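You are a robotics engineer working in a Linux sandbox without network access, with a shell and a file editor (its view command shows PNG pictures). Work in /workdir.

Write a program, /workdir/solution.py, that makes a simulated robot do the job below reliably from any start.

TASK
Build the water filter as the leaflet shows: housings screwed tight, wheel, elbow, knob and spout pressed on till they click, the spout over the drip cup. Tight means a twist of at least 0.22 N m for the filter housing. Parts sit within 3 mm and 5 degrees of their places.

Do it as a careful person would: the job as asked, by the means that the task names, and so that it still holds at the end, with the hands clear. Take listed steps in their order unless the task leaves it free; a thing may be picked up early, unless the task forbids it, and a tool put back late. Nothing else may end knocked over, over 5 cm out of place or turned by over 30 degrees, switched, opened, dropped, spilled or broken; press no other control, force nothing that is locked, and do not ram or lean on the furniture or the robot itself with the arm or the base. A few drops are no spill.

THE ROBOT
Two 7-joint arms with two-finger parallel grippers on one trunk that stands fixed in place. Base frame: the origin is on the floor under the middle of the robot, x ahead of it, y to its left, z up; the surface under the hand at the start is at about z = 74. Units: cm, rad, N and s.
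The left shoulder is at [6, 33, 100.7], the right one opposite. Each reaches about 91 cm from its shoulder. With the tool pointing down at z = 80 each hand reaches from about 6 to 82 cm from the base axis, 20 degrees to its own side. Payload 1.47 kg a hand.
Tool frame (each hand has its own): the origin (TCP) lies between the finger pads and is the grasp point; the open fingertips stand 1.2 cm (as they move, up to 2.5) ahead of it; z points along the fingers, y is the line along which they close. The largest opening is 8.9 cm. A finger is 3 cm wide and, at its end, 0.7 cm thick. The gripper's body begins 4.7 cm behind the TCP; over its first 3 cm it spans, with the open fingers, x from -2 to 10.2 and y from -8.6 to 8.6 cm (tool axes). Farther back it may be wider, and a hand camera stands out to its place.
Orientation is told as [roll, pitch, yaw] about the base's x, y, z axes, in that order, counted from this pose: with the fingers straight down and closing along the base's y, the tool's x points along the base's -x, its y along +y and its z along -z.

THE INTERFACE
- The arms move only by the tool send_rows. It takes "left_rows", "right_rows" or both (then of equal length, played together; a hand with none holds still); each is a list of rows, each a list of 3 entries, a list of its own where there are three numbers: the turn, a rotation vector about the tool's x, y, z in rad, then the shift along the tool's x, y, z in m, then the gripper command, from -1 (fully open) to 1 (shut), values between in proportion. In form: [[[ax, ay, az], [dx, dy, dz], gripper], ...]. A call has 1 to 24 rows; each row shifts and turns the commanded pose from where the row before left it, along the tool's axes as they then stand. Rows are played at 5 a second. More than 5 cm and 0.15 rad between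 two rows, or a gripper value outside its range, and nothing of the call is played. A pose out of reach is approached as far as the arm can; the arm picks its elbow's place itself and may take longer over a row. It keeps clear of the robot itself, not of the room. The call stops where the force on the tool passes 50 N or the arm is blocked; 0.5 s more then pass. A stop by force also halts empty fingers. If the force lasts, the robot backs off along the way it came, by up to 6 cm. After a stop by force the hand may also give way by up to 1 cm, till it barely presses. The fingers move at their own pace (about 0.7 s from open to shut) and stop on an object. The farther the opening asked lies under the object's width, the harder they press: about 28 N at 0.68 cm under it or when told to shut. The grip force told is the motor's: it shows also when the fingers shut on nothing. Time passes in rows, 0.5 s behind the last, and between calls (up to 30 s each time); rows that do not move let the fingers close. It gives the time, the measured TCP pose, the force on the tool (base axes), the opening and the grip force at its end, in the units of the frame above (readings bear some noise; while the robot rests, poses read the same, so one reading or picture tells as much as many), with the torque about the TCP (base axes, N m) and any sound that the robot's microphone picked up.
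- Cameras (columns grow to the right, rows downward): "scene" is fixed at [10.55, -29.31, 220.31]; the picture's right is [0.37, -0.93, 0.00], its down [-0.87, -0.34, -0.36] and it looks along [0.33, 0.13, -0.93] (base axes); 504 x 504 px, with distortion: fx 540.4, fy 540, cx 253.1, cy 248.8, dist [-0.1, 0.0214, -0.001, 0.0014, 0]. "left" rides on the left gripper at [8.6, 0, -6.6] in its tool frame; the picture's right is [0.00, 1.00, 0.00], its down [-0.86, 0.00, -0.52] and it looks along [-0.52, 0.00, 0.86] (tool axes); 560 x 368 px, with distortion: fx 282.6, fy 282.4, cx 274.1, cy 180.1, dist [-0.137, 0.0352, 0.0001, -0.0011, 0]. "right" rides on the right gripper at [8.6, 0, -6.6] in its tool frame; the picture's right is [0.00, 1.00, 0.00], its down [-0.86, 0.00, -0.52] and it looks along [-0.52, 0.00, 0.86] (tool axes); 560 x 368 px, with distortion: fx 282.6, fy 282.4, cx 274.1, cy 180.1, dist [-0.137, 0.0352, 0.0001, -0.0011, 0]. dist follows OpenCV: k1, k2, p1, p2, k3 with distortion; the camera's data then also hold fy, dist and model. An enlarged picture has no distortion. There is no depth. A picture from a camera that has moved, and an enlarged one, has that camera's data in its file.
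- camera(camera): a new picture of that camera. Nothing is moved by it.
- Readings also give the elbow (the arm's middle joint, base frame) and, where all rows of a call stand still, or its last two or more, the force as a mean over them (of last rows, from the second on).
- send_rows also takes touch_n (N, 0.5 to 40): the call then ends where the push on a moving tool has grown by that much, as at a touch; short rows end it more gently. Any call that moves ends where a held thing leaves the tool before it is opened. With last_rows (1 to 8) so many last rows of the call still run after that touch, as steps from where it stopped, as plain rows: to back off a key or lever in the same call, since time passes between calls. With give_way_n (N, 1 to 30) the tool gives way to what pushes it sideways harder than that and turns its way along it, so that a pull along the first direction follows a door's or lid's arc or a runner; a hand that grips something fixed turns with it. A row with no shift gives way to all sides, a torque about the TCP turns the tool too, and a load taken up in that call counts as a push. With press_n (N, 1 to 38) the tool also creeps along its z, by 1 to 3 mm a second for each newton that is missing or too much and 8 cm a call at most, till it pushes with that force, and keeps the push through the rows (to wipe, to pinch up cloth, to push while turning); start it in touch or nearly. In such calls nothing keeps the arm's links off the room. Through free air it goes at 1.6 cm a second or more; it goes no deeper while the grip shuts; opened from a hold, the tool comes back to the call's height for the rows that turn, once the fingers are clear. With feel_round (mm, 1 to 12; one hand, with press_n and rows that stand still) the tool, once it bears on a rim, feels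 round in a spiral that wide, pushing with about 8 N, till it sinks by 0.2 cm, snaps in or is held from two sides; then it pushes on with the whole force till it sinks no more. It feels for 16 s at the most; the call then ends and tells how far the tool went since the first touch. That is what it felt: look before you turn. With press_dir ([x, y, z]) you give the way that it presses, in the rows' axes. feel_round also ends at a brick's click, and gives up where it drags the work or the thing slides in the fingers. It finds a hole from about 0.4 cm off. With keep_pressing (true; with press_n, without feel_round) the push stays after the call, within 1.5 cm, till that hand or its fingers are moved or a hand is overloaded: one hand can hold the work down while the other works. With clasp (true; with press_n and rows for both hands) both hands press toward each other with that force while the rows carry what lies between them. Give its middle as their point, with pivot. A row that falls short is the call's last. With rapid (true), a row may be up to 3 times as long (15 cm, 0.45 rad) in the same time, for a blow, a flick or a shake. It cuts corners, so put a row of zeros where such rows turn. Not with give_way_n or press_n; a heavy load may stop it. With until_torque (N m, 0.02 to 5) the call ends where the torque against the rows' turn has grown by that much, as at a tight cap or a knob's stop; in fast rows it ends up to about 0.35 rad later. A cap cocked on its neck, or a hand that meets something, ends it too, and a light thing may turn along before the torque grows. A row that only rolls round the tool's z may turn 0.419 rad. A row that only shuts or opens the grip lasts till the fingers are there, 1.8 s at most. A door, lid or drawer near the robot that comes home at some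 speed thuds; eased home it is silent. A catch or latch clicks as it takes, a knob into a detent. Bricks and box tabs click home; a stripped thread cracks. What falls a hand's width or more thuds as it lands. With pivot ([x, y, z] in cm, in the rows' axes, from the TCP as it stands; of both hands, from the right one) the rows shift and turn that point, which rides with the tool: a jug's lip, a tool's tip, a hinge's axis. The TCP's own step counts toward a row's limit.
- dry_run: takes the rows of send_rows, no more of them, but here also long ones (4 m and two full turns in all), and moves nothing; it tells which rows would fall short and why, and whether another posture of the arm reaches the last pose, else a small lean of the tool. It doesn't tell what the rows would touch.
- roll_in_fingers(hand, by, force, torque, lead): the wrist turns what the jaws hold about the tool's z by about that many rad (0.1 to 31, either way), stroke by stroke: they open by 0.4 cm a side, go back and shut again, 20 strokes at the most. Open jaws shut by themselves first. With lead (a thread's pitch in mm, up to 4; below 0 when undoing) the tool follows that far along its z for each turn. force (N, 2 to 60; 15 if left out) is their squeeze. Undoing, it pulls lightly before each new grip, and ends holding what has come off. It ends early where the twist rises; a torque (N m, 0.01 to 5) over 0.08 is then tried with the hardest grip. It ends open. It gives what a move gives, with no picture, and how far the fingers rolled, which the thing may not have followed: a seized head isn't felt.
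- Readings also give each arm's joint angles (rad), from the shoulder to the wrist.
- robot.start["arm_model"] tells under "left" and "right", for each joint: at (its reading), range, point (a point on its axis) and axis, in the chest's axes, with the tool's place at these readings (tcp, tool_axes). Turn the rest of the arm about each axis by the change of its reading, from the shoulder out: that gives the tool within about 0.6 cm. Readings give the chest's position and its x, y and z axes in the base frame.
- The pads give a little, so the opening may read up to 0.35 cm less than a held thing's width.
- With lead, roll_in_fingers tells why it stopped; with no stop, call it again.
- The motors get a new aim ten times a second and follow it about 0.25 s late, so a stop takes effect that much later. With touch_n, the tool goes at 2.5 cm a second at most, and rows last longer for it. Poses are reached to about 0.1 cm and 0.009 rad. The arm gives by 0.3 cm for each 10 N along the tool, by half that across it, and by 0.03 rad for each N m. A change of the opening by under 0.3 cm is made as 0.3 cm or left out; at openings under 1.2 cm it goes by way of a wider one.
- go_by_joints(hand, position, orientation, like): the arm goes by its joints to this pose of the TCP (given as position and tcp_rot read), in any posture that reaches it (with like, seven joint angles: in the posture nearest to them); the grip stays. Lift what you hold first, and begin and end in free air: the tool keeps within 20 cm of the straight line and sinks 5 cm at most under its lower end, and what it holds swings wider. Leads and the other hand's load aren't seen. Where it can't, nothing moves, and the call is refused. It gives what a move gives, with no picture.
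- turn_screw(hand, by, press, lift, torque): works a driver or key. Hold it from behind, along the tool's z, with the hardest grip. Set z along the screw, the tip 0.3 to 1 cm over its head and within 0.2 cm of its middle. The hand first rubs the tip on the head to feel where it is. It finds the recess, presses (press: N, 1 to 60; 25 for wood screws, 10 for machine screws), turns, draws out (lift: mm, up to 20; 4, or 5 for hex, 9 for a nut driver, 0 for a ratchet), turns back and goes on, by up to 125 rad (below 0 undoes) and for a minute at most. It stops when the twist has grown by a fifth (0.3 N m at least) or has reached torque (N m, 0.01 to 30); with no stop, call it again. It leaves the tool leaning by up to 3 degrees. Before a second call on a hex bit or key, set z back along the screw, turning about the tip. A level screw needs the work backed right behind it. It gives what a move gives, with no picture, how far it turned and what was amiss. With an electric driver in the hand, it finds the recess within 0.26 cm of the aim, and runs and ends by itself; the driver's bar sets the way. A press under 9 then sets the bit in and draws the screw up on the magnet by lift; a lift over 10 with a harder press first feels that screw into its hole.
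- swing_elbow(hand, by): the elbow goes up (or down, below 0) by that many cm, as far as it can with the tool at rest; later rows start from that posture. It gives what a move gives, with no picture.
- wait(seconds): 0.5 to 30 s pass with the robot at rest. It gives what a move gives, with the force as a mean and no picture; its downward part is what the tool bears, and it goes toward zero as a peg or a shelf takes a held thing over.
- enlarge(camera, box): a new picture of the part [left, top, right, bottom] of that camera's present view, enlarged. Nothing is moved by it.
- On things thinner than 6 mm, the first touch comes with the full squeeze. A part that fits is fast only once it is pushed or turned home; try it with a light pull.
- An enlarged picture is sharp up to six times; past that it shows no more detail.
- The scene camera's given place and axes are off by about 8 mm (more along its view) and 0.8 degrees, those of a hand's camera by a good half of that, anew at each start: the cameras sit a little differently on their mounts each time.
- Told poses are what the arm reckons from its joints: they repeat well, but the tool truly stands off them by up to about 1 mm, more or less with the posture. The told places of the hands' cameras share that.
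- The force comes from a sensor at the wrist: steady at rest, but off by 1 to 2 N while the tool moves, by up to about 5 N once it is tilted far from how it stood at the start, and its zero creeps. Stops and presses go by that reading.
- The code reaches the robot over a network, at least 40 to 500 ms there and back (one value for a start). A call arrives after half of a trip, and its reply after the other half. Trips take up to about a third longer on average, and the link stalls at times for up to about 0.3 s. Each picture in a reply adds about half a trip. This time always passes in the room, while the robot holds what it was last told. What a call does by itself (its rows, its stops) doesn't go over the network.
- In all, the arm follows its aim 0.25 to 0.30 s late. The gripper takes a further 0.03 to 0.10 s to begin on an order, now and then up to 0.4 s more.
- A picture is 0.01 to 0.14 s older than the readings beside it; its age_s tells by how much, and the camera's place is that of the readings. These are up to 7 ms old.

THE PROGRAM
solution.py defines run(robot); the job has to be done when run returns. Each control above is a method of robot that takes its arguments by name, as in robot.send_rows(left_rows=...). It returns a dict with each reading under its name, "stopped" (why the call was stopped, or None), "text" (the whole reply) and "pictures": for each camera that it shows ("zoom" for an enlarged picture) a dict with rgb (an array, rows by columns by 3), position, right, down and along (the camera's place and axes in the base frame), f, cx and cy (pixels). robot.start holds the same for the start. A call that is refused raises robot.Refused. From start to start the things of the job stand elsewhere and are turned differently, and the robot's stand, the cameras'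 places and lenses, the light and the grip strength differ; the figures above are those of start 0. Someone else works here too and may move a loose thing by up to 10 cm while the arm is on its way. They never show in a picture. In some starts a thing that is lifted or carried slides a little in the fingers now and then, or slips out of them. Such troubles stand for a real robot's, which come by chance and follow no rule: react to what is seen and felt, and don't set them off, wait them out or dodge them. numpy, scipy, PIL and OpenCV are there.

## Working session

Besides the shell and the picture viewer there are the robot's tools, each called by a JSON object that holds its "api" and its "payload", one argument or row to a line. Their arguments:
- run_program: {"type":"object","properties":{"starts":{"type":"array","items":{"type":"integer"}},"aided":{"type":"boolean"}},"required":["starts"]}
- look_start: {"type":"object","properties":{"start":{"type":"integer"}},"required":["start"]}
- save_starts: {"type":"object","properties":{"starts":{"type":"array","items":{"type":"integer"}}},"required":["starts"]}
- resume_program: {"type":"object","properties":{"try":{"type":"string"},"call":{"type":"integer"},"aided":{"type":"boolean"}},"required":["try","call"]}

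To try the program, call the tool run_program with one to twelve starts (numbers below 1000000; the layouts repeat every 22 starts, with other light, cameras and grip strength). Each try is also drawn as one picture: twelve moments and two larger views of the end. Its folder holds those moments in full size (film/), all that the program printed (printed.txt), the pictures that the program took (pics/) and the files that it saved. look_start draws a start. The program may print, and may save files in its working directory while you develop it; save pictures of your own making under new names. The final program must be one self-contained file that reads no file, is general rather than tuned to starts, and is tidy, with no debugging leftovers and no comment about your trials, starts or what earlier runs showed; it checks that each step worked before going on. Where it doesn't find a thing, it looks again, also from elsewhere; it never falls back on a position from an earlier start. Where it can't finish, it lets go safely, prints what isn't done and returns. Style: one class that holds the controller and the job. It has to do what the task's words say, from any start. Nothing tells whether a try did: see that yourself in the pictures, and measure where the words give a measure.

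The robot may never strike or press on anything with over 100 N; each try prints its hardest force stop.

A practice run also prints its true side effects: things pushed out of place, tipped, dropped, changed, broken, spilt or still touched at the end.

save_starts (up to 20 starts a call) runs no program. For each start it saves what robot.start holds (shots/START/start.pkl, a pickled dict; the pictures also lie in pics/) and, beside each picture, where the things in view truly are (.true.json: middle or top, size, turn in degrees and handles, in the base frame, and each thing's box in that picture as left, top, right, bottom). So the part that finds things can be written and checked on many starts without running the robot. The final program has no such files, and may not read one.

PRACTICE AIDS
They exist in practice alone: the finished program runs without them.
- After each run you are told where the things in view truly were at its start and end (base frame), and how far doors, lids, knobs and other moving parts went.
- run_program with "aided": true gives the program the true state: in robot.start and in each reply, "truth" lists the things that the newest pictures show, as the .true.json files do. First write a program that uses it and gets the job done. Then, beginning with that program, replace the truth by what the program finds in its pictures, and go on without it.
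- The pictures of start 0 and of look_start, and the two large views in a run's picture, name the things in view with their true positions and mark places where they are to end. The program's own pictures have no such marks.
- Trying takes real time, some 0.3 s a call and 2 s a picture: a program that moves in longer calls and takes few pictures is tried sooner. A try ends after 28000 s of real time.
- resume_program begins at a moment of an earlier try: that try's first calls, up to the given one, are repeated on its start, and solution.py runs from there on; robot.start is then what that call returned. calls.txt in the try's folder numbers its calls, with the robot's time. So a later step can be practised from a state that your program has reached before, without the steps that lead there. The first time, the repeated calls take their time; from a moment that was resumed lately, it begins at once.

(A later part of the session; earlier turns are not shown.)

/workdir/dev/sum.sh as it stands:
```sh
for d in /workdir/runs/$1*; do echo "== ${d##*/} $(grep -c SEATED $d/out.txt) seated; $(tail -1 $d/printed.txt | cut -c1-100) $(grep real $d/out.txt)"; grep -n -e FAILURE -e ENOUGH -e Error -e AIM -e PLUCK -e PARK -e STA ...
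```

```bash
cd /workdir; sh dev/sum.sh 063 | cut -c1-200 | head -70; grep -n -i -E "cup|grid" runs/063_start118/out.txt | cut -c1-220 | head -60
```

```text
== 063_start116 20 seated; The water filter is built.     real 1345 s, cpu 139 s, sim 1610 s
98:    STAGE top bar 1.8 [ 39.   -13.    74.25]
111:    FAILURE the fingers met something on their way to the top bar
157:    STAGE top bar 1.4 [ 39.   -13.    74.25]
237:    height of ring 6.2/0.3/0.00/0.49
343:    height of ring 6.7/0.3/0.00/0.49
717:    STAGE filter housing 10.2 [49.1   5.37 77.  ]
906:    PARK 13.8 10
924:    PLUCK elbow 11.8
1047:    PLACED elbow [-16.22   0.63   3.  ] tilt 0.4 yaw -1.1 0.71
1135:    PARK 6.9 12
1193:    PARK 5.7 10
1211:    STAGE drip grid 1.5 [44.    0.   74.25]
1327:    PLACED spout [13.54  1.83  2.44] tilt 0.7 yaw 1.4 0.77
== 063_start117 20 seated; The water filter is built.     real 1176 s, cpu 92 s, sim 1430 s
89:    STAGE top bar 2.5 [44.   -1.   74.25]
605:    STAGE filter housing 8.8 [49.28  8.   77.  ]
778:    PARK 5.9 10
877:    PLACED elbow [-16.23   0.61   3.01] tilt 0.5 yaw -1.5 0.7
1089:    PLACED spout [13.61  1.92  2.59] tilt 0.4 yaw 0.1 0.79
== 063_start118 20 seated; The water filter is built.     real 1303 s, cpu 185 s, sim 1476 s
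877:    PLACED elbow [-16.25   0.61   3.05] tilt 0.4 yaw -1.5 0.66
976:    FAILURE the fingers did not close on the drip cup
1003:    FAILURE no hand can get at the drip cup
1024:    FAILURE no hand can get at the drip cup
1053:    FAILURE the fingers did not close on the drip cup
1082:    FAILURE no hand can get at the drip cup
1162:    FAILURE no hand can get at the drip cup
1192:    FAILURE no hand can get at the drip cup
1257:    PARK 3.5 10
1318:    PLACED spout [13.6   1.85  2.53] tilt 0.8 yaw -1.3 0.77
== 063_start119 20 seated; The water filter is built.     real 1267 s, cpu 104 s, sim 1364 s
201:    height of ring 6.3/0.3/0.00/0.51
617:    STAGE filter housing 10.6 [39.43  3.36 77.  ]
868:    PLACED elbow [-16.23   0.6    3.01] tilt 0.2 yaw -1.7 0.68
1085:    PLACED spout [13.61  2.08  2.92] tilt 0.5 yaw 2.3 0.68
1086:    AIM 2.3375958865776587
1109:    PLACED spout [13.06  1.85  2.49] tilt 2.0 yaw 2.9 0.72
1180:    PLACED spout [13.58  1.84  2.6 ] tilt 0.7 yaw -0.7 0.72
== 063_start120 20 seated; The water filter is built.     real 1307 s, cpu 122 s, sim 1451 s
179:    height of ring 6.2/0.3/0.00/0.57
399:    FAILURE the cartridge cap did not come up
468:    PARK 11.8 3
690:    FAILURE the filter housing does not go into its place
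1019:    PLACED elbow [-16.24   0.65   3.08] tilt 0.5 yaw -1.3 0.58
1253:    PLACED spout [13.65  1.98  2.54] tilt 0.3 yaw 2.4 0.74
1299:    PLACED spout [13.53  2.01  2.85] tilt 0.2 yaw 1.8 0.64
== 063_start121 20 seated; The water filter is built.     real 1152 s, cpu 96 s, sim 1390 s
583:    STAGE filter housing 8.4 [42.63 -5.1  77.  ]
835:    PLACED elbow [-16.26   0.6    2.99] tilt 0.2 yaw -3.0 0.68
1003:    PARK 2.4 9
1060:    PLACED spout [13.58  1.88  2.44] tilt 0.6 yaw 0.0 0.72
== 063_start122 20 seated; The water filter is built.     real 1222 s, cpu 125 s, sim 1328 s
97:    STAGE top bar 1.4 [44.   26.   74.25]
389:    FAILURE the fingers did not close on the cartridge cap
507:    PARK 9.8 9
829:    STAGE elbow 13.4 [46.38  9.64 75.14]
944:    PLACED elbow [-16.24   0.64   3.04] tilt 0.3 yaw -0.9 0.65
1160:    PLACED spout [13.59  1.98  3.09] tilt 0.3 yaw 1.1 0.73
== 063_start123 20 seated; The water filter is built.     real 1078 s, cpu 107 s, sim 1231 s
97:    STAGE top bar 1.8 [52.   -0.   74.25]
771:    STAGE elbow 24.8 [45.64  5.62 75.14]
877:    PLACED elbow [-16.23   0.6    3.03] tilt 0.1 yaw -1.9 0.7
1040:    PARK 3.5 9
1101:    PLACED spout [13.61  1.86  2.35] tilt 0.5 yaw 0.5 0.79
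== 063_start124 20 seated; The water filter is built.     real 1205 s, cpu 129 s, sim 1381 s
97:    STAGE top bar 2.0 [44.   -0.   74.25]
125:    STAGE knob 4.1 [51.    3.   74.25]
135:    FAILURE the fingers did not close on the knob
173:    STAGE knob 3.9 [51.    3.   74.25]
57:    found drip cup (91.0 -31.5 74.0) up 1.0 s 0.41 (46.6 -21.4 74.0) up 1.0 s 0.37
60:    found drip grid (46.5 -20.9 74.0) up 1.0 s 0.77
95:    found drip cup
96:    found drip cup (91.1 -31.6 74.0) up 1.0 s 0.48
145:    refit drip grid [ 0.01 -0.03  0.  ] 0.76
151:    refit drip cup [-0.04  0.08  0.  ] 0.49
152:    found drip cup (91.1 -31.6 74.0) up 1.0 s 0.49
159:    FALLEN drip cup [64.84 -4.49 75.04] tilt 11.0 0.69 flat False reach 3
966:    TAKE drip cup left cost 1.9 lean 4 w 5.82 [64.85 -4.4  74.55]
972:    refit drip cup [ 0.01 -0.22  0.  ] 0.83
976:    FAILURE the fingers did not close on the drip cup
989:    refit drip grid [0.07 0.1  0.  ] 0.69
992:    FALLEN drip cup [64.77 -5.23 74.49] tilt 0.0 0.74 flat True reach 14
994:    found drip cup (97.1 22.2 76.9) up 0.0 s 0.31
1001:    FALLEN drip cup [65.03 -5.07 75.96] tilt 166.0 0.86 flat False reach 3
1003:    FAILURE no hand can get at the drip cup
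1011:    FALLEN drip cup [64.74 -5.09 74.49] tilt 0.0 0.83 flat True reach 3
1023:    refit drip grid [-0.05 -0.02  0.  ] 0.72
1024:    FAILURE no hand can get at the drip cup
1032:    FALLEN drip cup [64.88 -4.77 75.48] tilt 12.0 0.75 flat False reach 3
1043:    refit drip cup [-0.01 -0.01 -0.34] 0.65
1044:    TAKE drip cup left cost 2.5 lean 1 w 5.82 [64.84 -4.88 74.65]
1049:    refit drip cup [-0.14 -0.28  0.  ] 0.57
1053:    FAILURE the fingers did not close on the drip cup
1066:    refit drip grid [0.05 0.02 0.  ] 0.72
1069:    FALLEN drip cup [64.88 -4.92 74.49] tilt 0.0 0.74 flat True reach 14
1071:    found drip cup (96.5 19.6 76.9) up 0.0 s 0.81
1080:    FALLEN drip cup [100.07  18.84  76.32] tilt 132.0 0.55 flat False reach 3
1082:    FAILURE no hand can get at the drip cup
1090:    FALLEN drip cup [99.22 20.23 77.6 ] tilt 126.0 0.5 flat False reach 3
1101:    refit drip cup [-0.05 -0.05 -0.89] 0.12
1110:    refit drip cup [-0.01  0.02  0.  ] 0.49
1111:    FALLEN drip cup [98.85 27.12 77.42] tilt 135.0 0.33 flat False reach 14
1113:    found drip cup (83.1 -27.9 76.9) up 0.0 s 0.57 (94.5 -39.1 76.9) up 0.0 s 0.37 (86.3 -27.3 76.9) up 0.0 s 0.32
1124:    FALLEN drip cup [ 85.41 -23.33  76.91] tilt 90.0 0.33 flat True reach 3
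1137:    FALLEN drip cup [99.23 20.24 77.54] tilt 126.0 0.5 flat False reach 3
1151:    FALLEN drip cup [ 99.43 -38.55  77.11] tilt 126.0 0.42 flat False reach 3
1160:    FALLEN drip cup [65.36 -4.93 74.49] tilt 0.0 0.78 flat True reach 3
1162:    FAILURE no hand can get at the drip cup
1170:    FALLEN drip cup [65.22 -5.37 75.64] tilt 180.0 0.86 flat True reach 3
1189:    refit drip grid [ 0.06 -0.09  0.  ] 0.74
1190:    refit drip cup [-0.08 -0.19  0.  ] 0.57
1192:    FAILURE no hand can get at the drip cup
1200:    FALLEN drip cup [65.03 -4.67 75.54] tilt 5.0 0.74 flat False reach 3
1214:    refit drip grid [-0.01  0.06  0.  ] 0.69
1215:    refit drip cup [-0.02  0.06 -0.44] 0.63
1216:    SEATED drip cup
1218:    CHECKPOINT drip cup call 615 t 1364.0 /workdir/ck/31_36_102_61_-7_95_1364.gz
1219:    TAKE drip grid right cost 0.5 lean 0 w 5.1 [ 46.58 -20.84  74.  ]
1224:    refit drip grid [-0.03 -0.01  0.  ] 0.87
1251:    refit drip grid [ 0.04 -0.03 -0.28] 0.92
1252:    PLACED drip grid [13.63 -8.43  0.87] tilt 0.2 yaw 90.0 0.92
1254:    SEATED drip grid
1256:    CHECKPOINT drip grid call 632 t 1394.7 /workdir/ck/31_36_102_65_-5_86_1395.gz
```

```bash
cd /workdir; sed -n '50,62p;86,165p' runs/063_start118/out.txt | grep -v -E "route|go_b" | cut -c1-200; cat dev/pv.py; sed -n '/^def agreement/,/^def [a-z_]*(.*$/p' src/c_vision.py; grep -n -E "^(SURE|FAIR|LIKELY)" src/*.py
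```

```text
    found top bar (73.1 -1.3 74.0) up 1.0 s 0.73
    found sealing ring (50.9 37.6 75.2) up 1.0 s 0.85 (54.1 23.1 75.2) up 1.0 s 0.85 (52.5 30.4 75.2) up 1.0 s 0.84
    found cartridge cap (56.6 -38.4 74.0) up 1.0 s 0.82 (83.0 -33.6 74.0) up 1.0 s 0.80 (38.2 -41.9 74.0) up 1.0 s 0.79
    found mineral cartridge (61.5 14.6 74.0) up 1.0 s 0.67
    found knob (57.2 -20.5 74.0) up 1.0 s 0.78
    found wheel (77.0 -30.5 74.0) up 1.0 s 0.88
    found filter housing (76.2 20.5 76.8) up 0.0 s 0.68 (60.9 29.9 76.8) up 0.0 s 0.66 (35.1 28.1 76.8) up 0.0 s 0.56
    found drip cup (91.0 -31.5 74.0) up 1.0 s 0.41 (46.6 -21.4 74.0) up 1.0 s 0.37
    found sediment cartridge (87.1 35.3 74.0) up 1.0 s 0.84
    found carbon cartridge (64.0 20.7 74.0) up 1.0 s 0.83
    found drip grid (46.5 -20.9 74.0) up 1.0 s 0.77
    found spout collar (58.6 -15.5 74.0) up 1.0 s 0.80
    found elbow (78.1 -21.3 74.9) up 0.0 s 0.50
48 pic 17 right
50 pic 18 right
52 pic 19 right
    found wheel (77.0 -30.5 74.0) up 1.0 s 0.91
    found drip cup
    found drip cup (91.1 -31.6 74.0) up 1.0 s 0.48
54 pic 20 right
56 pic 21 right
58 pic 22 right
60 pic 23 right
64 pic 24 left
67 pic 25 left
69 pic 26 left
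71 pic 27 left
74 pic 28 right
    refit base [ 0.01 -0.    0.  ] 0.74
    refit top bar [-0.02  0.04  0.  ] 0.72
    refit sealing ring [-0.05  0.12  0.  ] 0.82
    refit sealing ring [-0.08  0.09  0.  ] 0.85
    refit sealing ring [-0.19  0.11  0.  ] 0.83
    refit cartridge cap [ 0.13 -0.01  0.  ] 0.8
    refit cartridge cap [ 0.03 -0.03  0.  ] 0.8
    refit cartridge cap [0.11 0.06 0.  ] 0.79
    refit mineral cartridge [-0.18  0.03  0.  ] 0.71
    refit knob [-0.05  0.03  0.  ] 0.64
    refit filter housing [ 0.06 -0.    0.  ] 0.67
    refit filter housing [ 0.11 -0.05  0.  ] 0.61
    refit filter housing [-0.11  0.06  0.  ] 0.64
    refit sediment cartridge [ 0.02 -0.01  0.  ] 0.81
    refit carbon cartridge [-0.   -0.09  0.  ] 0.83
    refit drip grid [ 0.01 -0.03  0.  ] 0.76
    refit spout collar [-0.04  0.19  0.  ] 0.81
    refit elbow [ 0.14 -0.05  0.  ] 0.54
    swings [0.61 0.45 0.43 0.33 0.36] [  1.55  -5.9   10.33 -15.16  17.46]
    refit spout [0.15 0.11 0.  ] 0.61
    refit wheel [-0.01 -0.04  0.  ] 0.89
    refit drip cup [-0.04  0.08  0.  ] 0.49
    found drip cup (91.1 -31.6 74.0) up 1.0 s 0.49
76 pic 29 right
78 pic 30 right
    FALLEN drip cup [64.84 -4.49 75.04] tilt 11.0 0.69 flat False reach 3
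    TRUE ([91.2, -31.6, 75.1], 0)
    SURVEYED
79 send r  p [58.42 -3.6  86.53] F [ 0.2 -0.2 -0.4] M [ 0.03 -0.01  0.  ] g 8.88 0.0 
    CHECKPOINT SURVEYED call 79 t 152.5 /workdir/ck/31_36_102_58_-4_87_152.gz
    TAKE sealing ring left cost 0.1 lean 0 w 0.98 [50.85 37.76 75.2 ]
80 send l  p [ 30.98  35.55 101.66] F [ 0.4 -0.1  0. ] M [ 0.03  0.06 -0.01] g 3.36 0.1 
from lib import *
d=sorted(glob.glob('/workdir/runs/'+sys.argv[1]+'*'))[-1];L=pickle.load(open(d+'/log.pkl','rb'))['pics']
idx=eval(sys.argv[2]);cols=int(sys.argv[3]) if len(sys.argv)>3 else 3;mode=sys.argv[4] if len(sys.argv)>4 else ''
ims=[]
for i in idx:
    e=L[i]
    if e['tool'] is None or 'dist' not in e['pic'] or 'r' in mode: im=cv2.imdecode(e['pic']['rgb'],1)
    else:
        v=getview(e);items=[(STAND.shape if 'stand' in n else NEXT_KIT.shape if 'next' in n else kind_named(n).shape,f) for n,f in e['things']];v.blockers=items;im=draw(v,items,.25)
    if 'c' in mode: im=cv2.resize(im[90:350,135:415],None,fx=2,fy=2,interpolation=cv2.INTER_CUBIC)
    ims.append(im)
mont(ims,cols,'/workdir/v/a.png',labels=[i%len(L) for i in idx])
def agreement(views, kind, frame):
    """How well the views bear out a thing at this pose, by its colours and its edges, from 0 to 1."""
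    scores, weights = [], []
    for view in views:
        _, pixels, normals = visible_edges(view, kind.shape, frame, 0.3)
        shown = faces_shown(view, kind, frame)
        if len(pixels) > 8 and len(shown) > 5:
            likeness = colours_at(view, pixels_of(view, carry(frame, kind.shape.skin[shown])))[0]
            likeness = likeness[np.arange(len(shown)), kind.shape.tints[shown]]
            scores.append([likeness.mean() / 255, edge_match(view, pixels, normals).mean()])
            weights.append(len(pixels) / np.linalg.norm((view.told - frame)[:3, 3]))
    colour, edges = np.average(scores, 0, weights) if scores else (0, 0)
    return min(colour / 0.35, 1) * edges


def best_views(views, frame, kind, count=3):
src/c_vision.py:399:SURE, FAIR, LIKELY = 0.5, 0.36, 0.28
```

```bash
cd /workdir; sed -n 150,592p src/c_vision.py
```

```text
        for view, on_fingers in product(views, (False, True) if lenses and reach < 0.5 else [False]):
            points, pixels, normals = finger_edges(view) if on_fingers else visible_edges(view, shape, frame, spacing)
            if len(points) < 5:
                continue
            scale = view.focal[0] / np.linalg.norm(points - camera_in(view)[:3, 3], axis=1).mean()
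            moved = [pixels if on_fingers else pixels_of(view, carry(nudged(np.eye(4), 1e-3 * twist, pivot), points))
                     for twist in freedoms]
            moved += [pixels_of(view, points, camera_in(view) @ twisted(1e-3 * twist)) if lens is view.lens else pixels
                      for lens in lenses for twist in np.diag(play)]
            rows.append(np.stack([((m - pixels) * normals).sum(1) for m in moved], 1) * 1e3 / scale)
            steps = np.linspace(-1, 1, 41) * max(2.5 * width * scale, 4)
            across = edge_strength(view, pixels[:, None] + steps[:, None] * normals[:, None], normals)[0]
            before, peak, after = across[:, :-2], across[:, 1:-1], across[:, 2:]
            fine = 0.5 * (before - after) / np.minimum(before - 2 * peak + after, -1e-6)
            offsets.append((steps[1:-1] + fine.clip(-1, 1) * (steps[1] - steps[0])) / scale)
            strengths.append(np.where((peak > before) & (peak >= after), peak.clip(0) / (peak.clip(0) + 8), 0))
            scales.append(np.full((len(points), 1), max(width, 0.7 / scale, 0.03)))
        if not rows:
            return start, 0.0
        rows, offsets, strengths, scales = (np.vstack(v) for v in (rows, offsets, strengths, scales))
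        change = np.zeros_like(values)
        for _ in range(6):
            weights = strengths * np.exp(-0.5 * ((offsets - (rows @ change)[:, None]) / scales) ** 2)
            found = weights.max(1)
            goal = (weights ** 2 * offsets).sum(1) / ((weights ** 2).sum(1) + 1e-9)
            trust = found / (found + 0.25) / scales[:, 0] ** 2 * spacing / 2
            change = np.linalg.solve(rows.T @ (rows * trust[:, None]) + np.eye(len(values)),
                                     rows.T @ (goal * trust) - values)
        values += change
        frame = nudged(start, values[:own] @ freedoms, pivot)
        for lens, error in zip(lenses, values[own:].reshape(-1, 6)):
            lens.error = error * play
    return frame, found.mean()


def freedoms_of(shifts=(), turns=()):
    return [np.r_[s, 0, 0, 0] for s in shifts] + [np.r_[0, 0, 0, t] for t in turns]


def swivel_of(shape, frame):
    """The freedom of a standing shape to turn about its own axis."""
    return np.r_[np.cross(Z, frame[:3, :3] @ shape.frames[:, :3, 3].mean(0)), Z]


# ---------------------------------------------------------------- finding things

MAP_LOW, MAP_CELL, MAP_SIZE = np.array([22.0, -72.0]), 0.4, (211, 341)
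MAP_INDICES = np.moveaxis(np.indices(MAP_SIZE), 0, -1)
MAP = MAP_LOW + MAP_CELL * MAP_INDICES
FLOOR_LOW, FLOOR_CELL, FLOOR_SIZE = np.array([-30.0, -90.0]), 0.25, np.array([560, 720])


def cells_of(points):
    cells = ((points[..., :2] - FLOOR_LOW) / FLOOR_CELL).astype(int).clip(0, FLOOR_SIZE - 1)
    return cells[..., 0], cells[..., 1]


def from_above(view, height):
    """Where the map's cells show in the view, at a height over the table, and how steeply."""
    knots = np.insert(MAP[::5, ::5], 2, TABLE + height, -1)
    found = np.dstack([pixels_of(view, knots), unit(camera_in(view)[:3, 3] - knots)[..., 2]])
    found = sample(np.float32(found), MAP_INDICES[..., ::-1] / 5)
    return found[..., :2], found[..., 2]


def map_cells(points):
    cells = np.round((points[..., :2] - MAP_LOW) / MAP_CELL).astype(int).clip(0, np.subtract(MAP_SIZE, 1))
    return cells[..., 0], cells[..., 1]


def unexplained(view, things, room):
    """The view's mask of pixels that show neither fingers, nor known things, nor the room."""
    rows, columns = view.clear.shape
    pixels = np.moveaxis(np.mgrid[2:columns:4, 2:rows:4], 0, -1).swapaxes(0, 1)
    rays = cv2.undistortPoints(((pixels - view.middle) / view.focal).reshape(-1, 1, 2), np.eye(3), np.array(view.dist))
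    camera = camera_in(view)
    rays = np.insert(rays.reshape(pixels.shape), 2, 1, -1) @ camera[:3, :3].T
    open_table = room[map_cells(camera[:3, 3] + rays * (TABLE - camera[2, 3]) / rays[..., 2:].clip(None, -0.01))] == 0
    open_table = cv2.resize(np.uint8(open_table), (columns, rows), interpolation=cv2.INTER_NEAREST)
    return open_table & clear_of(view, [(thing.kind.shape, thing.frame) for thing in things])


def colour_maps(views, things, room):
    """A function that gives, for a height, the views' mean likeness of each map cell to each colour."""
    masks = [unexplained(view, things, cv2.erode(room, square(7))) for view in views]

    @cache
    def maps_at(height):
        total, weights = 0, 0.15
        for view, mask in zip(views, masks):
            pixels, steepness = from_above(view, height)
            weight = sample(mask, pixels) * steepness ** 3
            total, weights = total + colours_at(view, pixels) * weight[..., None], weights + weight
        return np.moveaxis(total / weights[..., None], -1, 0).astype(np.uint8, order="C")
    return maps_at


def template_of(kind, rest):
    """Points on a resting thing's top and underside, and points round it, with colours and weights."""
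    points = carry(rest, kind.shape.skin)
    order = np.argsort(points[:, 2])
    low = points[:, :2].min(0) - 2
    cells = np.round((points[:, :2] - low) / 0.25).astype(int)
    top, bottom = np.full((2, *cells.max(0) + 9), -1)
    top[tuple(cells[order].T)], bottom[tuple(cells[order[::-1]].T)] = order, order[::-1]
    inside, outside = (0.25 * cv2.distanceTransform(np.uint8(mask), cv2.DIST_L2, 3) for mask in (top >= 0, top < 0))
    shuffled, core = np.random.default_rng(0).permutation, inside >= min(0.45, inside.max())
    own = shuffled(np.r_[top[core], top[core], bottom[core]])[:int(14 + 1.2 * core.sum() ** 0.5)]
    around = low + 0.25 * shuffled(np.argwhere((outside > 0.7) & (outside < 1.3)))[:len(own)]
    return (np.vstack([points[own], np.c_[around, points[own, 2]]]), np.tile(kind.shape.tints[own], 2),
            np.repeat([1, -0.7], len(own)) / len(own))


def is_round(kind, frame):
    return kind.symmetry > 2 and abs(frame[2, 2]) > 0.99


def proposals(maps_at, kind, rests, allowed):
    """For each spot where the colours fit a kind of thing, best first: its cell and likely poses."""
    scores, poses = [], []
    for rest in rests:
        points, tints, weights = template_of(kind, rest)
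        middle = points[weights > 0].mean(0) * [1, 1, 0]
        sector = 2 * np.pi / (kind.symmetry if rest[2, 2] > 0.99 else 1)
        step = np.clip(2.6 / np.ptp(points, axis=0).max(), 0.07, 0.4)
        for yaw in [0] if is_round(kind, rest) else np.arange(0, sector, step):
            placing = yawed((0, 0, 0), yaw) @ pose(-middle)
            corners = 60 - np.round(carry(placing, points)[:, :2] / MAP_CELL).astype(int)
            score = np.zeros(np.add(MAP_SIZE, 120), np.float32)
            for (x, y), height, tint, weight in zip(corners, points[:, 2], tints, np.float32(weights)):
                score[x:x + MAP_SIZE[0], y:y + MAP_SIZE[1]] += maps_at(round(height))[tint] * weight
            scores.append(np.uint8(score[60:-60, 60:-60].clip(0)))
            poses.append(placing @ rest)
    scores = np.array(scores)
    best = cv2.blur(np.float32(scores.max(0)), (2, 2))
    peaks = np.argwhere((best == cv2.dilate(best, square(3))) & allowed & (best > 10))
    for x, y in sorted(peaks, key=lambda cell: -best[tuple(cell)]):
        chosen = []
        for index in np.argsort(-scores[:, max(x - 1, 0):x + 2, max(y - 1, 0):y + 2].max((1, 2)).astype(int)):
            frame = shifted(poses[index], (*MAP[x, y], TABLE))
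            if is_round(kind, frame) or len(chosen) < 8 and all(np.abs(frame - other).max() > 0.55 for other in chosen):
                chosen.append(frame)
        yield (x, y), chosen


def faces_shown(view, kind, frame):
    """The indices of some of the points on a thing's skin that the view should show."""
    eye, points = carry(inverse(frame), camera_in(view)[:3, 3]), kind.shape.skin[:200 + len(kind.shape.skin) // 50]
    return np.flatnonzero(~hidden(kind.shape, points, eye) & unblocked(view, carry(frame, points)))


def agreement(views, kind, frame):
    """How well the views bear out a thing at this pose, by its colours and its edges, from 0 to 1."""
    scores, weights = [], []
    for view in views:
        _, pixels, normals = visible_edges(view, kind.shape, frame, 0.3)
        shown = faces_shown(view, kind, frame)
        if len(pixels) > 8 and len(shown) > 5:
            likeness = colours_at(view, pixels_of(view, carry(frame, kind.shape.skin[shown])))[0]
            likeness = likeness[np.arange(len(shown)), kind.shape.tints[shown]]
            scores.append([likeness.mean() / 255, edge_match(view, pixels, normals).mean()])
            weights.append(len(pixels) / np.linalg.norm((view.told - frame)[:3, 3]))
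    colour, edges = np.average(scores, 0, weights) if scores else (0, 0)
    return min(colour / 0.35, 1) * edges


def best_views(views, frame, kind, count=3):
    """The views that show most of a thing, from nearest and from unlike sides."""
    points = carry(frame, kind.shape.skin[:30])
    sights = np.array([view.told[:3, 3] for view in views]) - points[0]
    worth = np.array([unblocked(view, points).mean() ** 2 for view in views]) / np.linalg.norm(sights, axis=1)
    chosen = []
    while len(chosen) < count and worth.max() > 0:
        chosen.append(views[worth.argmax()])
        worth *= (np.linalg.norm(unit(sights) - unit(sights[worth.argmax()]), axis=1) / 0.6).clip(0, 1) ** 0.7
    return chosen


def square(size):
    return np.ones((2 * round(size / MAP_CELL / 2) + 1,) * 2, np.uint8)


def bare_table(views, things=()):
    """Which map cells some view shows as wood, and which ones the things hide in all views."""
    wood, framed, seen = np.zeros((3, *MAP_SIZE), bool)
    for view in views:
        pixels, steepness = from_above(view, 0)
        clear = clear_of(view, [(thing.kind.shape, thing.frame) for thing in things])
        shown = (sample(view.clear, pixels) > 0) & (steepness > 0.45)
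        wood |= shown & (colours_at(view, pixels)[..., 0] > 70)
        framed, seen = framed | shown, seen | shown & (sample(clear, pixels) > 0)
    return cv2.morphologyEx(np.uint8(wood), cv2.MORPH_OPEN, square(0.8)) > 0, framed & ~seen


def room_of(wood):
    """Heights over the table of the walls and of the leaflets that lean in front of the back wall."""
    broad = cv2.morphologyEx(np.uint8(wood), cv2.MORPH_OPEN, square(3)) > 0
    x, y = np.moveaxis(MAP, -1, 0)
    right = np.percentile(np.where(broad, y, 0).min(1)[broad.any(1)], 25)
    back = np.percentile(np.where(broad, x, 0).max(0)[broad.any(0)], 85)
    walls = (y < right) | (x > back)
    covered = cv2.morphologyEx(np.uint8(~wood & ~walls & (x > back - 24)), cv2.MORPH_OPEN, square(13)) > 0
    depth = np.cumsum(covered, 0) * MAP_CELL
    return np.where(walls, 130, np.where(depth > 0, (1 + 2.5 * depth).clip(None, 30), 0)).astype(np.float32)


def searched(views, kind, frame, shifts, turns):
    """The pose, among these small changes of it, at which the thing's edges are best borne out; and how well."""
    pivot = carry(frame, kind.middle)
    scores, count = np.zeros((len(turns), len(shifts))) - 0.3 * np.linalg.norm(shifts, axis=1), 20
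    for view in views:
        points, pixels, normals = visible_edges(view, kind.shape, frame, kind.shape.half.max() ** 0.5 / 4)
        if len(points) > 8:
            moves = pixels_of(view, points.mean(0) + shifts) - pixels_of(view, points.mean(0))
            count += len(points)
            for index, twist in enumerate(turns):
                turned = pixels_of(view, carry(nudged(np.eye(4), np.r_[0, 0, 0, twist], pivot), points))
                scores[index] += edge_agreement(view, turned[:, None] + moves, normals).sum(0)
    index, shift = np.unravel_index(scores.argmax(), scores.shape)
    return nudged(frame, np.r_[shifts[shift], turns[index]], pivot), scores.max() / count


def grid_of(reach, step, first=X, second=Y):
    steps = np.arange(-round(reach / step), round(reach / step) + 1) * step
    return np.array([a * first + b * second for a in steps for b in steps if np.hypot(a, b) < reach + step / 2])


def settled(views, kind, frames, reach):
    """The pose, near one of these, at which a thing rests in the views; and how well they bear it out."""
    views, shifts = best_views(views, frames[0], kind), grid_of(reach, 0.25)
    step = min(0.8 / np.ptp(kind.shape.skin[:200], axis=0).max(), 0.14)
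    rough = [searched(views, kind, frame, shifts, np.outer([0] if is_round(kind, frame) else range(-2, 3), Z * step))
             for frame in frames]
    fits = []
    for frame, _ in sorted(rough, key=lambda pair: -pair[1])[:2]:
        freedoms = freedoms_of([0.3 * X, 0.3 * Y], [] if is_round(kind, frame) else [Z * step])
        frame = fit_edges(views, kind.shape, frame, freedoms, 0.25, kind.shape.half.max() ** 0.5 / 6)[0]
        fits.append((frame, agreement(views, kind, frame)))
    return max(fits, key=lambda pair: pair[1] + 0.03 * (is_upright(pair[0]) and pair[0][2, 3] > TABLE + 0.5))


def footprints(things, margin):
    """The map cells that the things stand over, or within the margin of."""
    covered = np.zeros(MAP_SIZE, np.uint8)
    for thing in things:
        covered[map_cells(carry(thing.frame, thing.kind.shape.skin))] = 1
    return cv2.dilate(covered, square(2 * margin)) > 0


SURE, FAIR, LIKELY = 0.5, 0.36, 0.28


def find(views, maps_at, kind, count, allowed, tumbled=False):
    """The likely places of things of a kind, the surest first; the search ends once count are sure."""
    tried, taken = [], ~allowed
    for cell, frames in proposals(maps_at, kind, kind.rests + kind.raised + kind.tumbles * tumbled, allowed):
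        if taken[cell]:
            continue
        tried.append(thing_at(kind, *settled(views, kind, frames, 1.25)))
        if tried[-1].score > SURE:
            taken = taken | footprints(tried[-1:], 1.2)
        if sum(thing.score > SURE for thing in tried) == count or len(tried) == 25:
            break
    return sorted((thing for thing in tried if thing.score > LIKELY), key=lambda thing: -thing.score)


def overlaps(thing, things):
    """Whether a thing would stand in the same place as one of the others."""
    points = carry(thing.frame, thing.kind.shape.skin[:200])
    return any(np.mean(distance_to(other.kind.shape, carry(inverse(other.frame), points)) < 0.3) > 0.25 for other in things)


def middle_of(thing):
    return carry(thing.frame, thing.kind.middle)


def spread(frames, points):
    return points @ frames[:, :3, :3].swapaxes(1, 2) + frames[:, None, :3, 3]


# ---------------------------------------------------------------- finding what has fallen

def outlines_of(kind, random):
    """For many lines of sight, some edge points with their tangents and some face points that show along it."""
    sights, rows = unit(random.normal(size=(400, 3))), []
    rims = creases(kind.shape, 0.15)
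    for eye in kind.middle + 30 * sights:
        points, tangents = (np.vstack(pair) for pair in zip(rims, limbs(kind.shape, eye, 0.15)))
        edges = np.flatnonzero(~hidden(kind.shape, points, eye))
        edges = edges[np.linspace(0, len(edges) - 1, 36).astype(int)]
        faces = np.resize(np.flatnonzero(~hidden(kind.shape, kind.shape.skin[:150], eye)), 12)
        rows.append((np.vstack([points[edges], kind.shape.skin[faces]]), tangents[edges], kind.shape.tints[faces]))
    return sights, *(np.array(column) for column in zip(*rows))


def novelty_of(view):
    """For each pixel: the edge there unless it is a known thing's, how far the view is free, and if the edge counts."""
    known, depth = np.zeros_like(view.clear), np.where(view.clear, 200, 0).astype(np.float32)
    blockers, camera = view.blockers, camera_in(view)
    for shape, frame in blockers:
        points = carry(frame, shape.skin)
        pixels = pixels_of(view, points).round().astype(int)
        shown = ((pixels >= 0) & (pixels < known.shape[::-1])).all(1)
        np.minimum.at(depth, tuple(pixels[shown].T[::-1]), np.float32((points[shown] - camera[:3, 3]) @ camera[:3, 2]))
        if shown.any():
            known[tuple(visible_edges(view, shape, frame, 0.1)[1].astype(int).T[::-1])] = 1
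    fresh = 1 - cv2.dilate(known, np.ones((4, 4)))
    edges = view.edges[..., :2] / (view.edges[..., 2:] + 3) * fresh[..., None]
    return edges, cv2.morphologyEx(depth, cv2.MORPH_OPEN, np.ones((4, 4))), fresh


def evidence(view, field, outlines, frames):
    """How much a view speaks for a thing at each of many poses, by its colours and the unexplained edges."""
    sights, points, tangents, tints = outlines
    frames = inverse(camera_in(view)) @ frames
    nearest = (-frames[:, None, :3, 3] @ frames[:, :3, :3] @ sights.T)[:, 0].argmax(1)
    points, tangents = spread(frames, points[nearest]), tangents[nearest] @ frames[:, :3, :3].swapaxes(1, 2)
    pixels, count = pixels_of(view, points, np.eye(4)), tangents.shape[1]
    straight, slanted, depth, fresh = np.moveaxis(sample(field, pixels), -1, 0)
    shown = points[..., 2] < depth + 0.5
    along = tangents[..., :2] - tangents[..., 2:] * points[:, :count, :2] / points[:, :count, 2:]
    x, y = along[..., 0], along[..., 1]
    edges = (straight[:, :count] * (y * y - x * x) - slanted[:, :count] * 2 * x * y) / (x * x + y * y + 1e-6)
    colours = np.take_along_axis(colours_at(view, pixels[:, count:]), tints[nearest][..., None], -1)[..., 0]
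    return (((edges - 0.1 * fresh[:, :count]) * shown[:, :count]).mean(1)
            + 0.4 * (((colours / 110).clip(0, 1) - 0.6) * shown[:, count:]).mean(1))


def jostled(frames, middle, shift, angle, random):
    """The poses after random shifts, and turns about their middles, of about that size."""
    turned = frames.copy()
    turned[:, :3, :3] = Rotation.from_rotvec(random.normal(size=(len(frames), 3)) * angle).as_matrix() @ frames[:, :3, :3]
    turned[:, :3, 3] += (frames - turned)[:, :3, :3] @ middle + random.normal(size=(len(frames), 3)) * shift
    return turned


def is_sunk(kind, frame, blockers):
    """Whether a thing at this pose would reach into the table or into one of the placed shapes."""
    points = carry(frame, kind.shape.skin[:300])
    depths = [-distance_to(shape, carry(inverse(at), points)) for shape, at in blockers if shape is not STAND.shape]
    return np.mean(np.max([TABLE - points[:, 2], *depths], 0) > 0.35) > 0.035


def dots_on(view, grid):
    """How many dark dots the view shows on the face of a drip grid at this pose."""
    face = np.insert(np.moveaxis(np.mgrid[-1.7:1.7:0.08, -1.7:1.7:0.08], 0, -1), 2, 2.5, -1)
    grey = sample(view.rgb, pixels_of(view, carry(grid, face))).mean(-1)
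    return cv2.connectedComponents(np.uint8(grey < 0.75 * np.median(grey)))[0] - 1


def lead_of(views, kind, first, second):
    """How much more the views speak for the first pose than for the second, by the edges in which they differ."""
    lead = 1.5 * (first - second)[2, 2]
    for view in views:
        edges = [visible_edges(view, kind.shape, frame, 0.2)[1:] for frame in (first, second)]
        least = 0.4 * view.focal[0] / np.linalg.norm((view.told - first)[:3, 3])
        apart = np.linalg.norm(edges[0][0][:, None] - edges[1][0], axis=-1) > least
        for sign, frame, (pixels, normals), own in zip((1, -1), (first, second), edges, (apart.all(1), apart.all(0))):
            if kind is GRID and angle_between((view.told - frame)[:3, 3], frame[:3, 2]) < 1:
                lead += sign * 2 * (dots_on(view, frame) - 8)
            if own.any():
                lead += sign * (edge_match(view, pixels[own], normals[own]) - LIKELY).sum()
    return lead - 1000 * (int(is_sunk(kind, first, views[0].blockers)) - is_sunk(kind, second, views[0].blockers))


def laid_flat(kind, frame, leeway):
    """The pose at rest on the table or a holder that this one is near to, within a leeway of height; or None."""
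    levels = [(nudged(twin, np.r_[0, 0, 0, np.cross(twin[:3, :3] @ rest[2, :3], Z)], carry(frame, kind.middle)), rest)
              for rest, twin in product(kind.rests + kind.tumbles + kind.raised, frame @ kind.twins)
              if twin[2, :3] @ rest[2, :3] > 0.985]
    rise, level = min(((TABLE + rest[2, 3] - level[2, 3], level) for level, rest in levels),
                      key=lambda pair: abs(pair[0]), default=(np.inf, None))
    return shifted(level, Z * rise) if abs(rise) < leeway else None


def best_fit(views, kind, frames):
    """The pose that the views bear out best, fitted freely from each of these; and how well."""
    def merit(frame):
        return agreement(views, kind, frame) + 0.05 * (laid_flat(kind, frame, 0.4) is not None) - is_sunk(kind, frame, views[0].blockers)

    freedoms = freedoms_of(0.3 * np.eye(3), 0.1 * np.eye(3))
    twins = max((fit_edges(views, kind.shape, frame, freedoms, 0.3, 0.15)[0] for frame in frames), key=merit) @ kind.twins
    frame = twins[twins[:, 2, 2].round(3).argmax()]
    return frame, agreement(views, kind, frame)


def fallen_poses(kind, heights, point, reach, leaning, random):
    """Random poses round a point in which a thing would rest on these heights, lying flat or leaning."""
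    count, rests = 100000, np.array(kind.rests + kind.tumbles + [np.eye(4)] * 2 * leaning)
    frames = turns_of(72)[random.integers(72, size=count)] @ rests[random.integers(len(rests), size=count)]
    frames = jostled(frames, kind.middle, 0, leaning * random.choice([0.15, 0.35, 0.7], (count, 1)), random)
    away = unit(random.normal(size=(count, 3)) * (1, 1, 0)) * reach * random.random((count, 1)) ** 0.7
    frames[:, :3, 3] = point + away - frames[:, :3, :3] @ kind.middle
    points = spread(frames, kind.shape.skin[:50])
    frames[:, 2, 3] += np.sort(heights[cells_of(points)] - points[..., 2], 1)[np.arange(count), -random.choice([1, 1, 3, 6], count)]
    return frames


def best_coloured(views, kind, frames, random):
    """The fifth of these poses at which the views have the thing's colours most."""
    points, likeness = spread(frames, kind.shape.skin[:5]).reshape(-1, 500, 3), 0
    for view in views:
        colours = colours_at(view, pixels_of(view, points)).reshape(len(frames), 5, -1)
        likeness += colours[:, range(5), kind.shape.tints[:5]].clip(0, 90).sum(1)
    return frames[np.argsort(-(likeness * random.uniform(0.6, 1, len(frames))))[:len(frames) // 5]]


NARROWING = ((1000, 0.4, 3.0), (500, 0.3, 2.5), (250, 0.25, 2.0), (120, 0.2, 1.5), (80, 0.15, 1.0), (50, 0.1, 0.7), (40, 0.07, 0.7))


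def find_fallen(views, kind, heights, point, reach, hints=()):
    """The likeliest pose near a point of a thing that may lie anyhow, on anything."""
    random, starts = np.random.default_rng(0), list(hints)
    outlines, novelties = outlines_of(kind, random), [novelty_of(view) for view in views]
    size = np.linalg.norm(kind.shape.skin[:200] - kind.middle, axis=1).mean()

    def scores_of(frames, blur):
        fields = [np.dstack([cv2.GaussianBlur(edges, (0, 0), blur) * (1 + blur / 5), depth, fresh]) for edges, depth, fresh in novelties]
        scores = np.concatenate([sum(evidence(view, field, outlines, some) for view, field in zip(views, fields))
                                 for some in np.array_split(frames, len(frames) // 2000 + 1)])
        return scores + (spread(frames, kind.shape.skin[:60])[..., 2].min(1) - TABLE + 0.2).clip(None, 0)

    for leaning in (0, 1):
        frames = best_coloured(views, kind, fallen_poses(kind, heights, point, reach, leaning, random), random)
        scores = scores_of(frames, 3.0)
        for keep, step, blur in NARROWING:
            frames = frames[np.argsort(-scores)[:keep]]
            shift, angle = step * np.array([1, 1, leaning]), step / size * np.array([leaning, leaning, 1])
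            tries = np.array([frames, *(jostled(frames, kind.middle, shift, angle, random) for _ in range(4000 // keep + 6))])
            scores = scores_of(tries.reshape(-1, 4, 4), blur).reshape(-1, keep)
            frames, scores = tries[scores.argmax(0), range(keep)], scores.max(0)
        for frame in frames[np.argsort(-scores)]:
            if len(starts) < len(hints) + 3 + 4 * leaning and all(np.abs(frame - other)[:, 2:].max() > 0.4 for other in starts):
                starts.append(frame)
    best = best_fit(views, kind, starts)
    flipped = best_fit(views, kind, [best[0] @ pose(Z * (2 * kind.middle[2] + rise), turn(Y * np.pi)) for rise in (-0.7, 0, 0.7)])
    frame, score = flipped if flipped[1] > best[1] - 0.1 and lead_of(views, kind, flipped[0], best[0]) > 0 else best
    flat = laid_flat(kind, frame, 1.0)
    if flat is not None:
        flat, flat_score = settled(views, kind, [flat], 0.75)
        if flat_score > 0.85 * score:
            return thing_at(kind, flat, max(score, flat_score))
    return thing_at(kind, frame, score, flat=False)
```

```bash
cd /workdir/dev; python pv.py 063_start118 "[18,19,29,30]" 2 r; sed -n 1,150p ../src/c_vision.py | sed -n '/^def view_of/,/^def fit_edges/p'
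```

```text
def view_of(picture, lens, tool, gap):
    """A picture with its told camera pose, its edge field and the part that the fingers leave clear."""
    logs = np.log(cv2.GaussianBlur(picture["rgb"].astype(np.float32), (0, 0), 1.0) + 25)
    gx, gy = (cv2.Sobel(logs, cv2.CV_32F, dx, 1 - dx, scale=1 / 8) for dx in (1, 0))
    xx, xy, yy = ((a * b).mean(2) for a, b in ((gx, gx), (gx, gy), (gy, gy)))
    grain = np.float32(2.5 * np.median(xx + yy) + 1e-5)
    view = SimpleNamespace(rgb=cv2.GaussianBlur(picture["rgb"], (0, 0), 0.6), lens=lens, tool=tool, gap=gap, blockers=[],
                           edges=np.dstack([xx - yy, 2 * xy, xx + yy]) / grain, told=camera_of(picture),
                           dist=picture["dist"], focal=np.array([picture["f"], picture["fy"]]),
                           middle=np.array([picture["cx"], picture["cy"]]), clear=np.ones(logs.shape[:2], np.uint8))
    view.clear = clear_of(view, [(shape_of(fingers(gap)), tool)])
    return view


def clear_of(view, placed):
    """The view's mask of clear pixels, less those that the placed shapes cover."""
    covered = np.zeros_like(view.clear)
    for shape, frame in placed:
        for solid in shape.solids:
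            outline = pixels_of(view, carry(frame, skin(shape_of([solid]), solid.half.max() / 2)))
            outline = outline[np.abs(outline).max(1) < 2000].round().astype(np.int32)
            if len(outline):
                cv2.fillConvexPoly(covered, cv2.convexHull(outline), 1)
    return view.clear & cv2.erode(1 - covered, np.ones((7, 7)), borderValue=0)


def colours_at(view, pixels):
    """How like each of the colours the picture is at the pixels, from 0 to 255."""
    red, green, blue = np.moveaxis(sample(view.rgb, pixels).astype(np.int32) >> 2, -1, 0)
    return view.lens.likeness.take(red << 12 | green << 6 | blue, axis=0)


def camera_in(view):
    """Where the camera truly was, by what is known of its lens's place on the hand."""
    return view.told @ twisted(view.lens.error)


def pixels_of(view, points, camera=None):
    """Where points show in a view; those that it cannot show are put far outside it."""
    local = carry(inverse(camera_in(view) if camera is None else camera), points)
    x, y = np.moveaxis(local[..., :2] / local[..., 2:].clip(1e-3), -1, 0).clip(-50, 50)
    r2 = x * x + y * y
    k1, k2, p1, p2, _ = view.dist
    gain = 1 + r2 * (k1 + k2 * r2)
    bent = np.stack([x * gain + 2 * p1 * x * y + p2 * (r2 + 2 * x * x),
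                     y * gain + 2 * p2 * x * y + p1 * (r2 + 2 * y * y)], -1)
    return np.where((r2 < 2.5)[..., None], bent * view.focal + view.middle, -1e4)


def sample(image, pixels):
    grid = pixels.astype(np.float32)
    return cv2.remap(image, grid if grid.ndim == 3 else grid[None], None, cv2.INTER_LINEAR)


def unblocked(view, points):
    """Which points lie in the picture, with neither the fingers nor a known thing before them."""
    if not len(points):
        return np.zeros(0, bool)
    free = sample(view.clear, pixels_of(view, points))[0] > 0
    eye, middle = camera_in(view)[:3, 3], points.mean(0)
    sight = eye + np.linspace(0, 1, 30)[:, None] * (middle - eye)
    for shape, frame in view.blockers:
        back = inverse(frame)
        if distance_to(shape, carry(back, sight)).min() < np.linalg.norm(points - middle, axis=1).max() + 1:
            free &= ~hidden(shape, carry(back, points), carry(back, eye), -0.08)
    return free


def visible_edges(view, shape, frame, spacing):
    """The shape's edges that this view should show: points, pixels and picture normals."""
    eye = carry(inverse(frame), camera_in(view)[:3, 3])
    if spacing not in shape.creases:
        shape.creases[spacing] = creases(shape, spacing)
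    points, tangents = (np.vstack(pair) for pair in zip(shape.creases[spacing], limbs(shape, eye, spacing)))
    shown = ~hidden(shape, points, eye)
    points, tangents = carry(frame, points[shown]), tangents[shown] @ frame[:3, :3].T
    pixels = pixels_of(view, points)
    ahead = pixels_of(view, points + 0.01 * tangents) - pixels
    shown = unblocked(view, points)
    return points[shown], pixels[shown], unit(ahead[shown])[:, ::-1] * [1, -1]


def finger_edges(view):
    """The outlines of both fingertips in a view: points, pixels and picture normals."""
    points = FINGER_OUTLINE + (0, view.gap / 2, fingertip(view.gap))
    points = carry(view.tool, np.vstack([points, points * (1, -1, 1)]))
    pixels = pixels_of(view, points)
    return points, pixels, unit(np.gradient(pixels.reshape(8, -1, 2), axis=1)).reshape(-1, 2)[:, ::-1] * [1, -1]


def edge_strength(view, pixels, normals):
    """Contrast across the normals, and all contrast, in units of the picture's grain."""
    field = sample(view.edges, pixels)
    nx, ny = normals[:, :1], normals[:, 1:]
    return field[..., 0] * (nx * nx - ny * ny) + field[..., 1] * 2 * nx * ny, field[..., 2]


def edge_agreement(view, pixels, normals):
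    across, total = edge_strength(view, pixels, normals)
    return across / (total + 3)


def edge_match(view, pixels, normals):
    """How plainly an edge shows at or next to each pixel, from 0 to 1."""
    return edge_agreement(view, pixels[:, None] + np.array([-1, 0, 1])[:, None] * normals[:, None], normals).max(1)


def nudged(frame, twist, pivot):
    """The frame after a shift twist[:3] and a turn twist[3:] about the pivot."""
    return pose(pivot + twist[:3], turn(twist[3:])) @ pose(-pivot) @ frame


def fit_edges(views, shape, frame, freedoms, reach, spacing=0.25, lenses=()):
```

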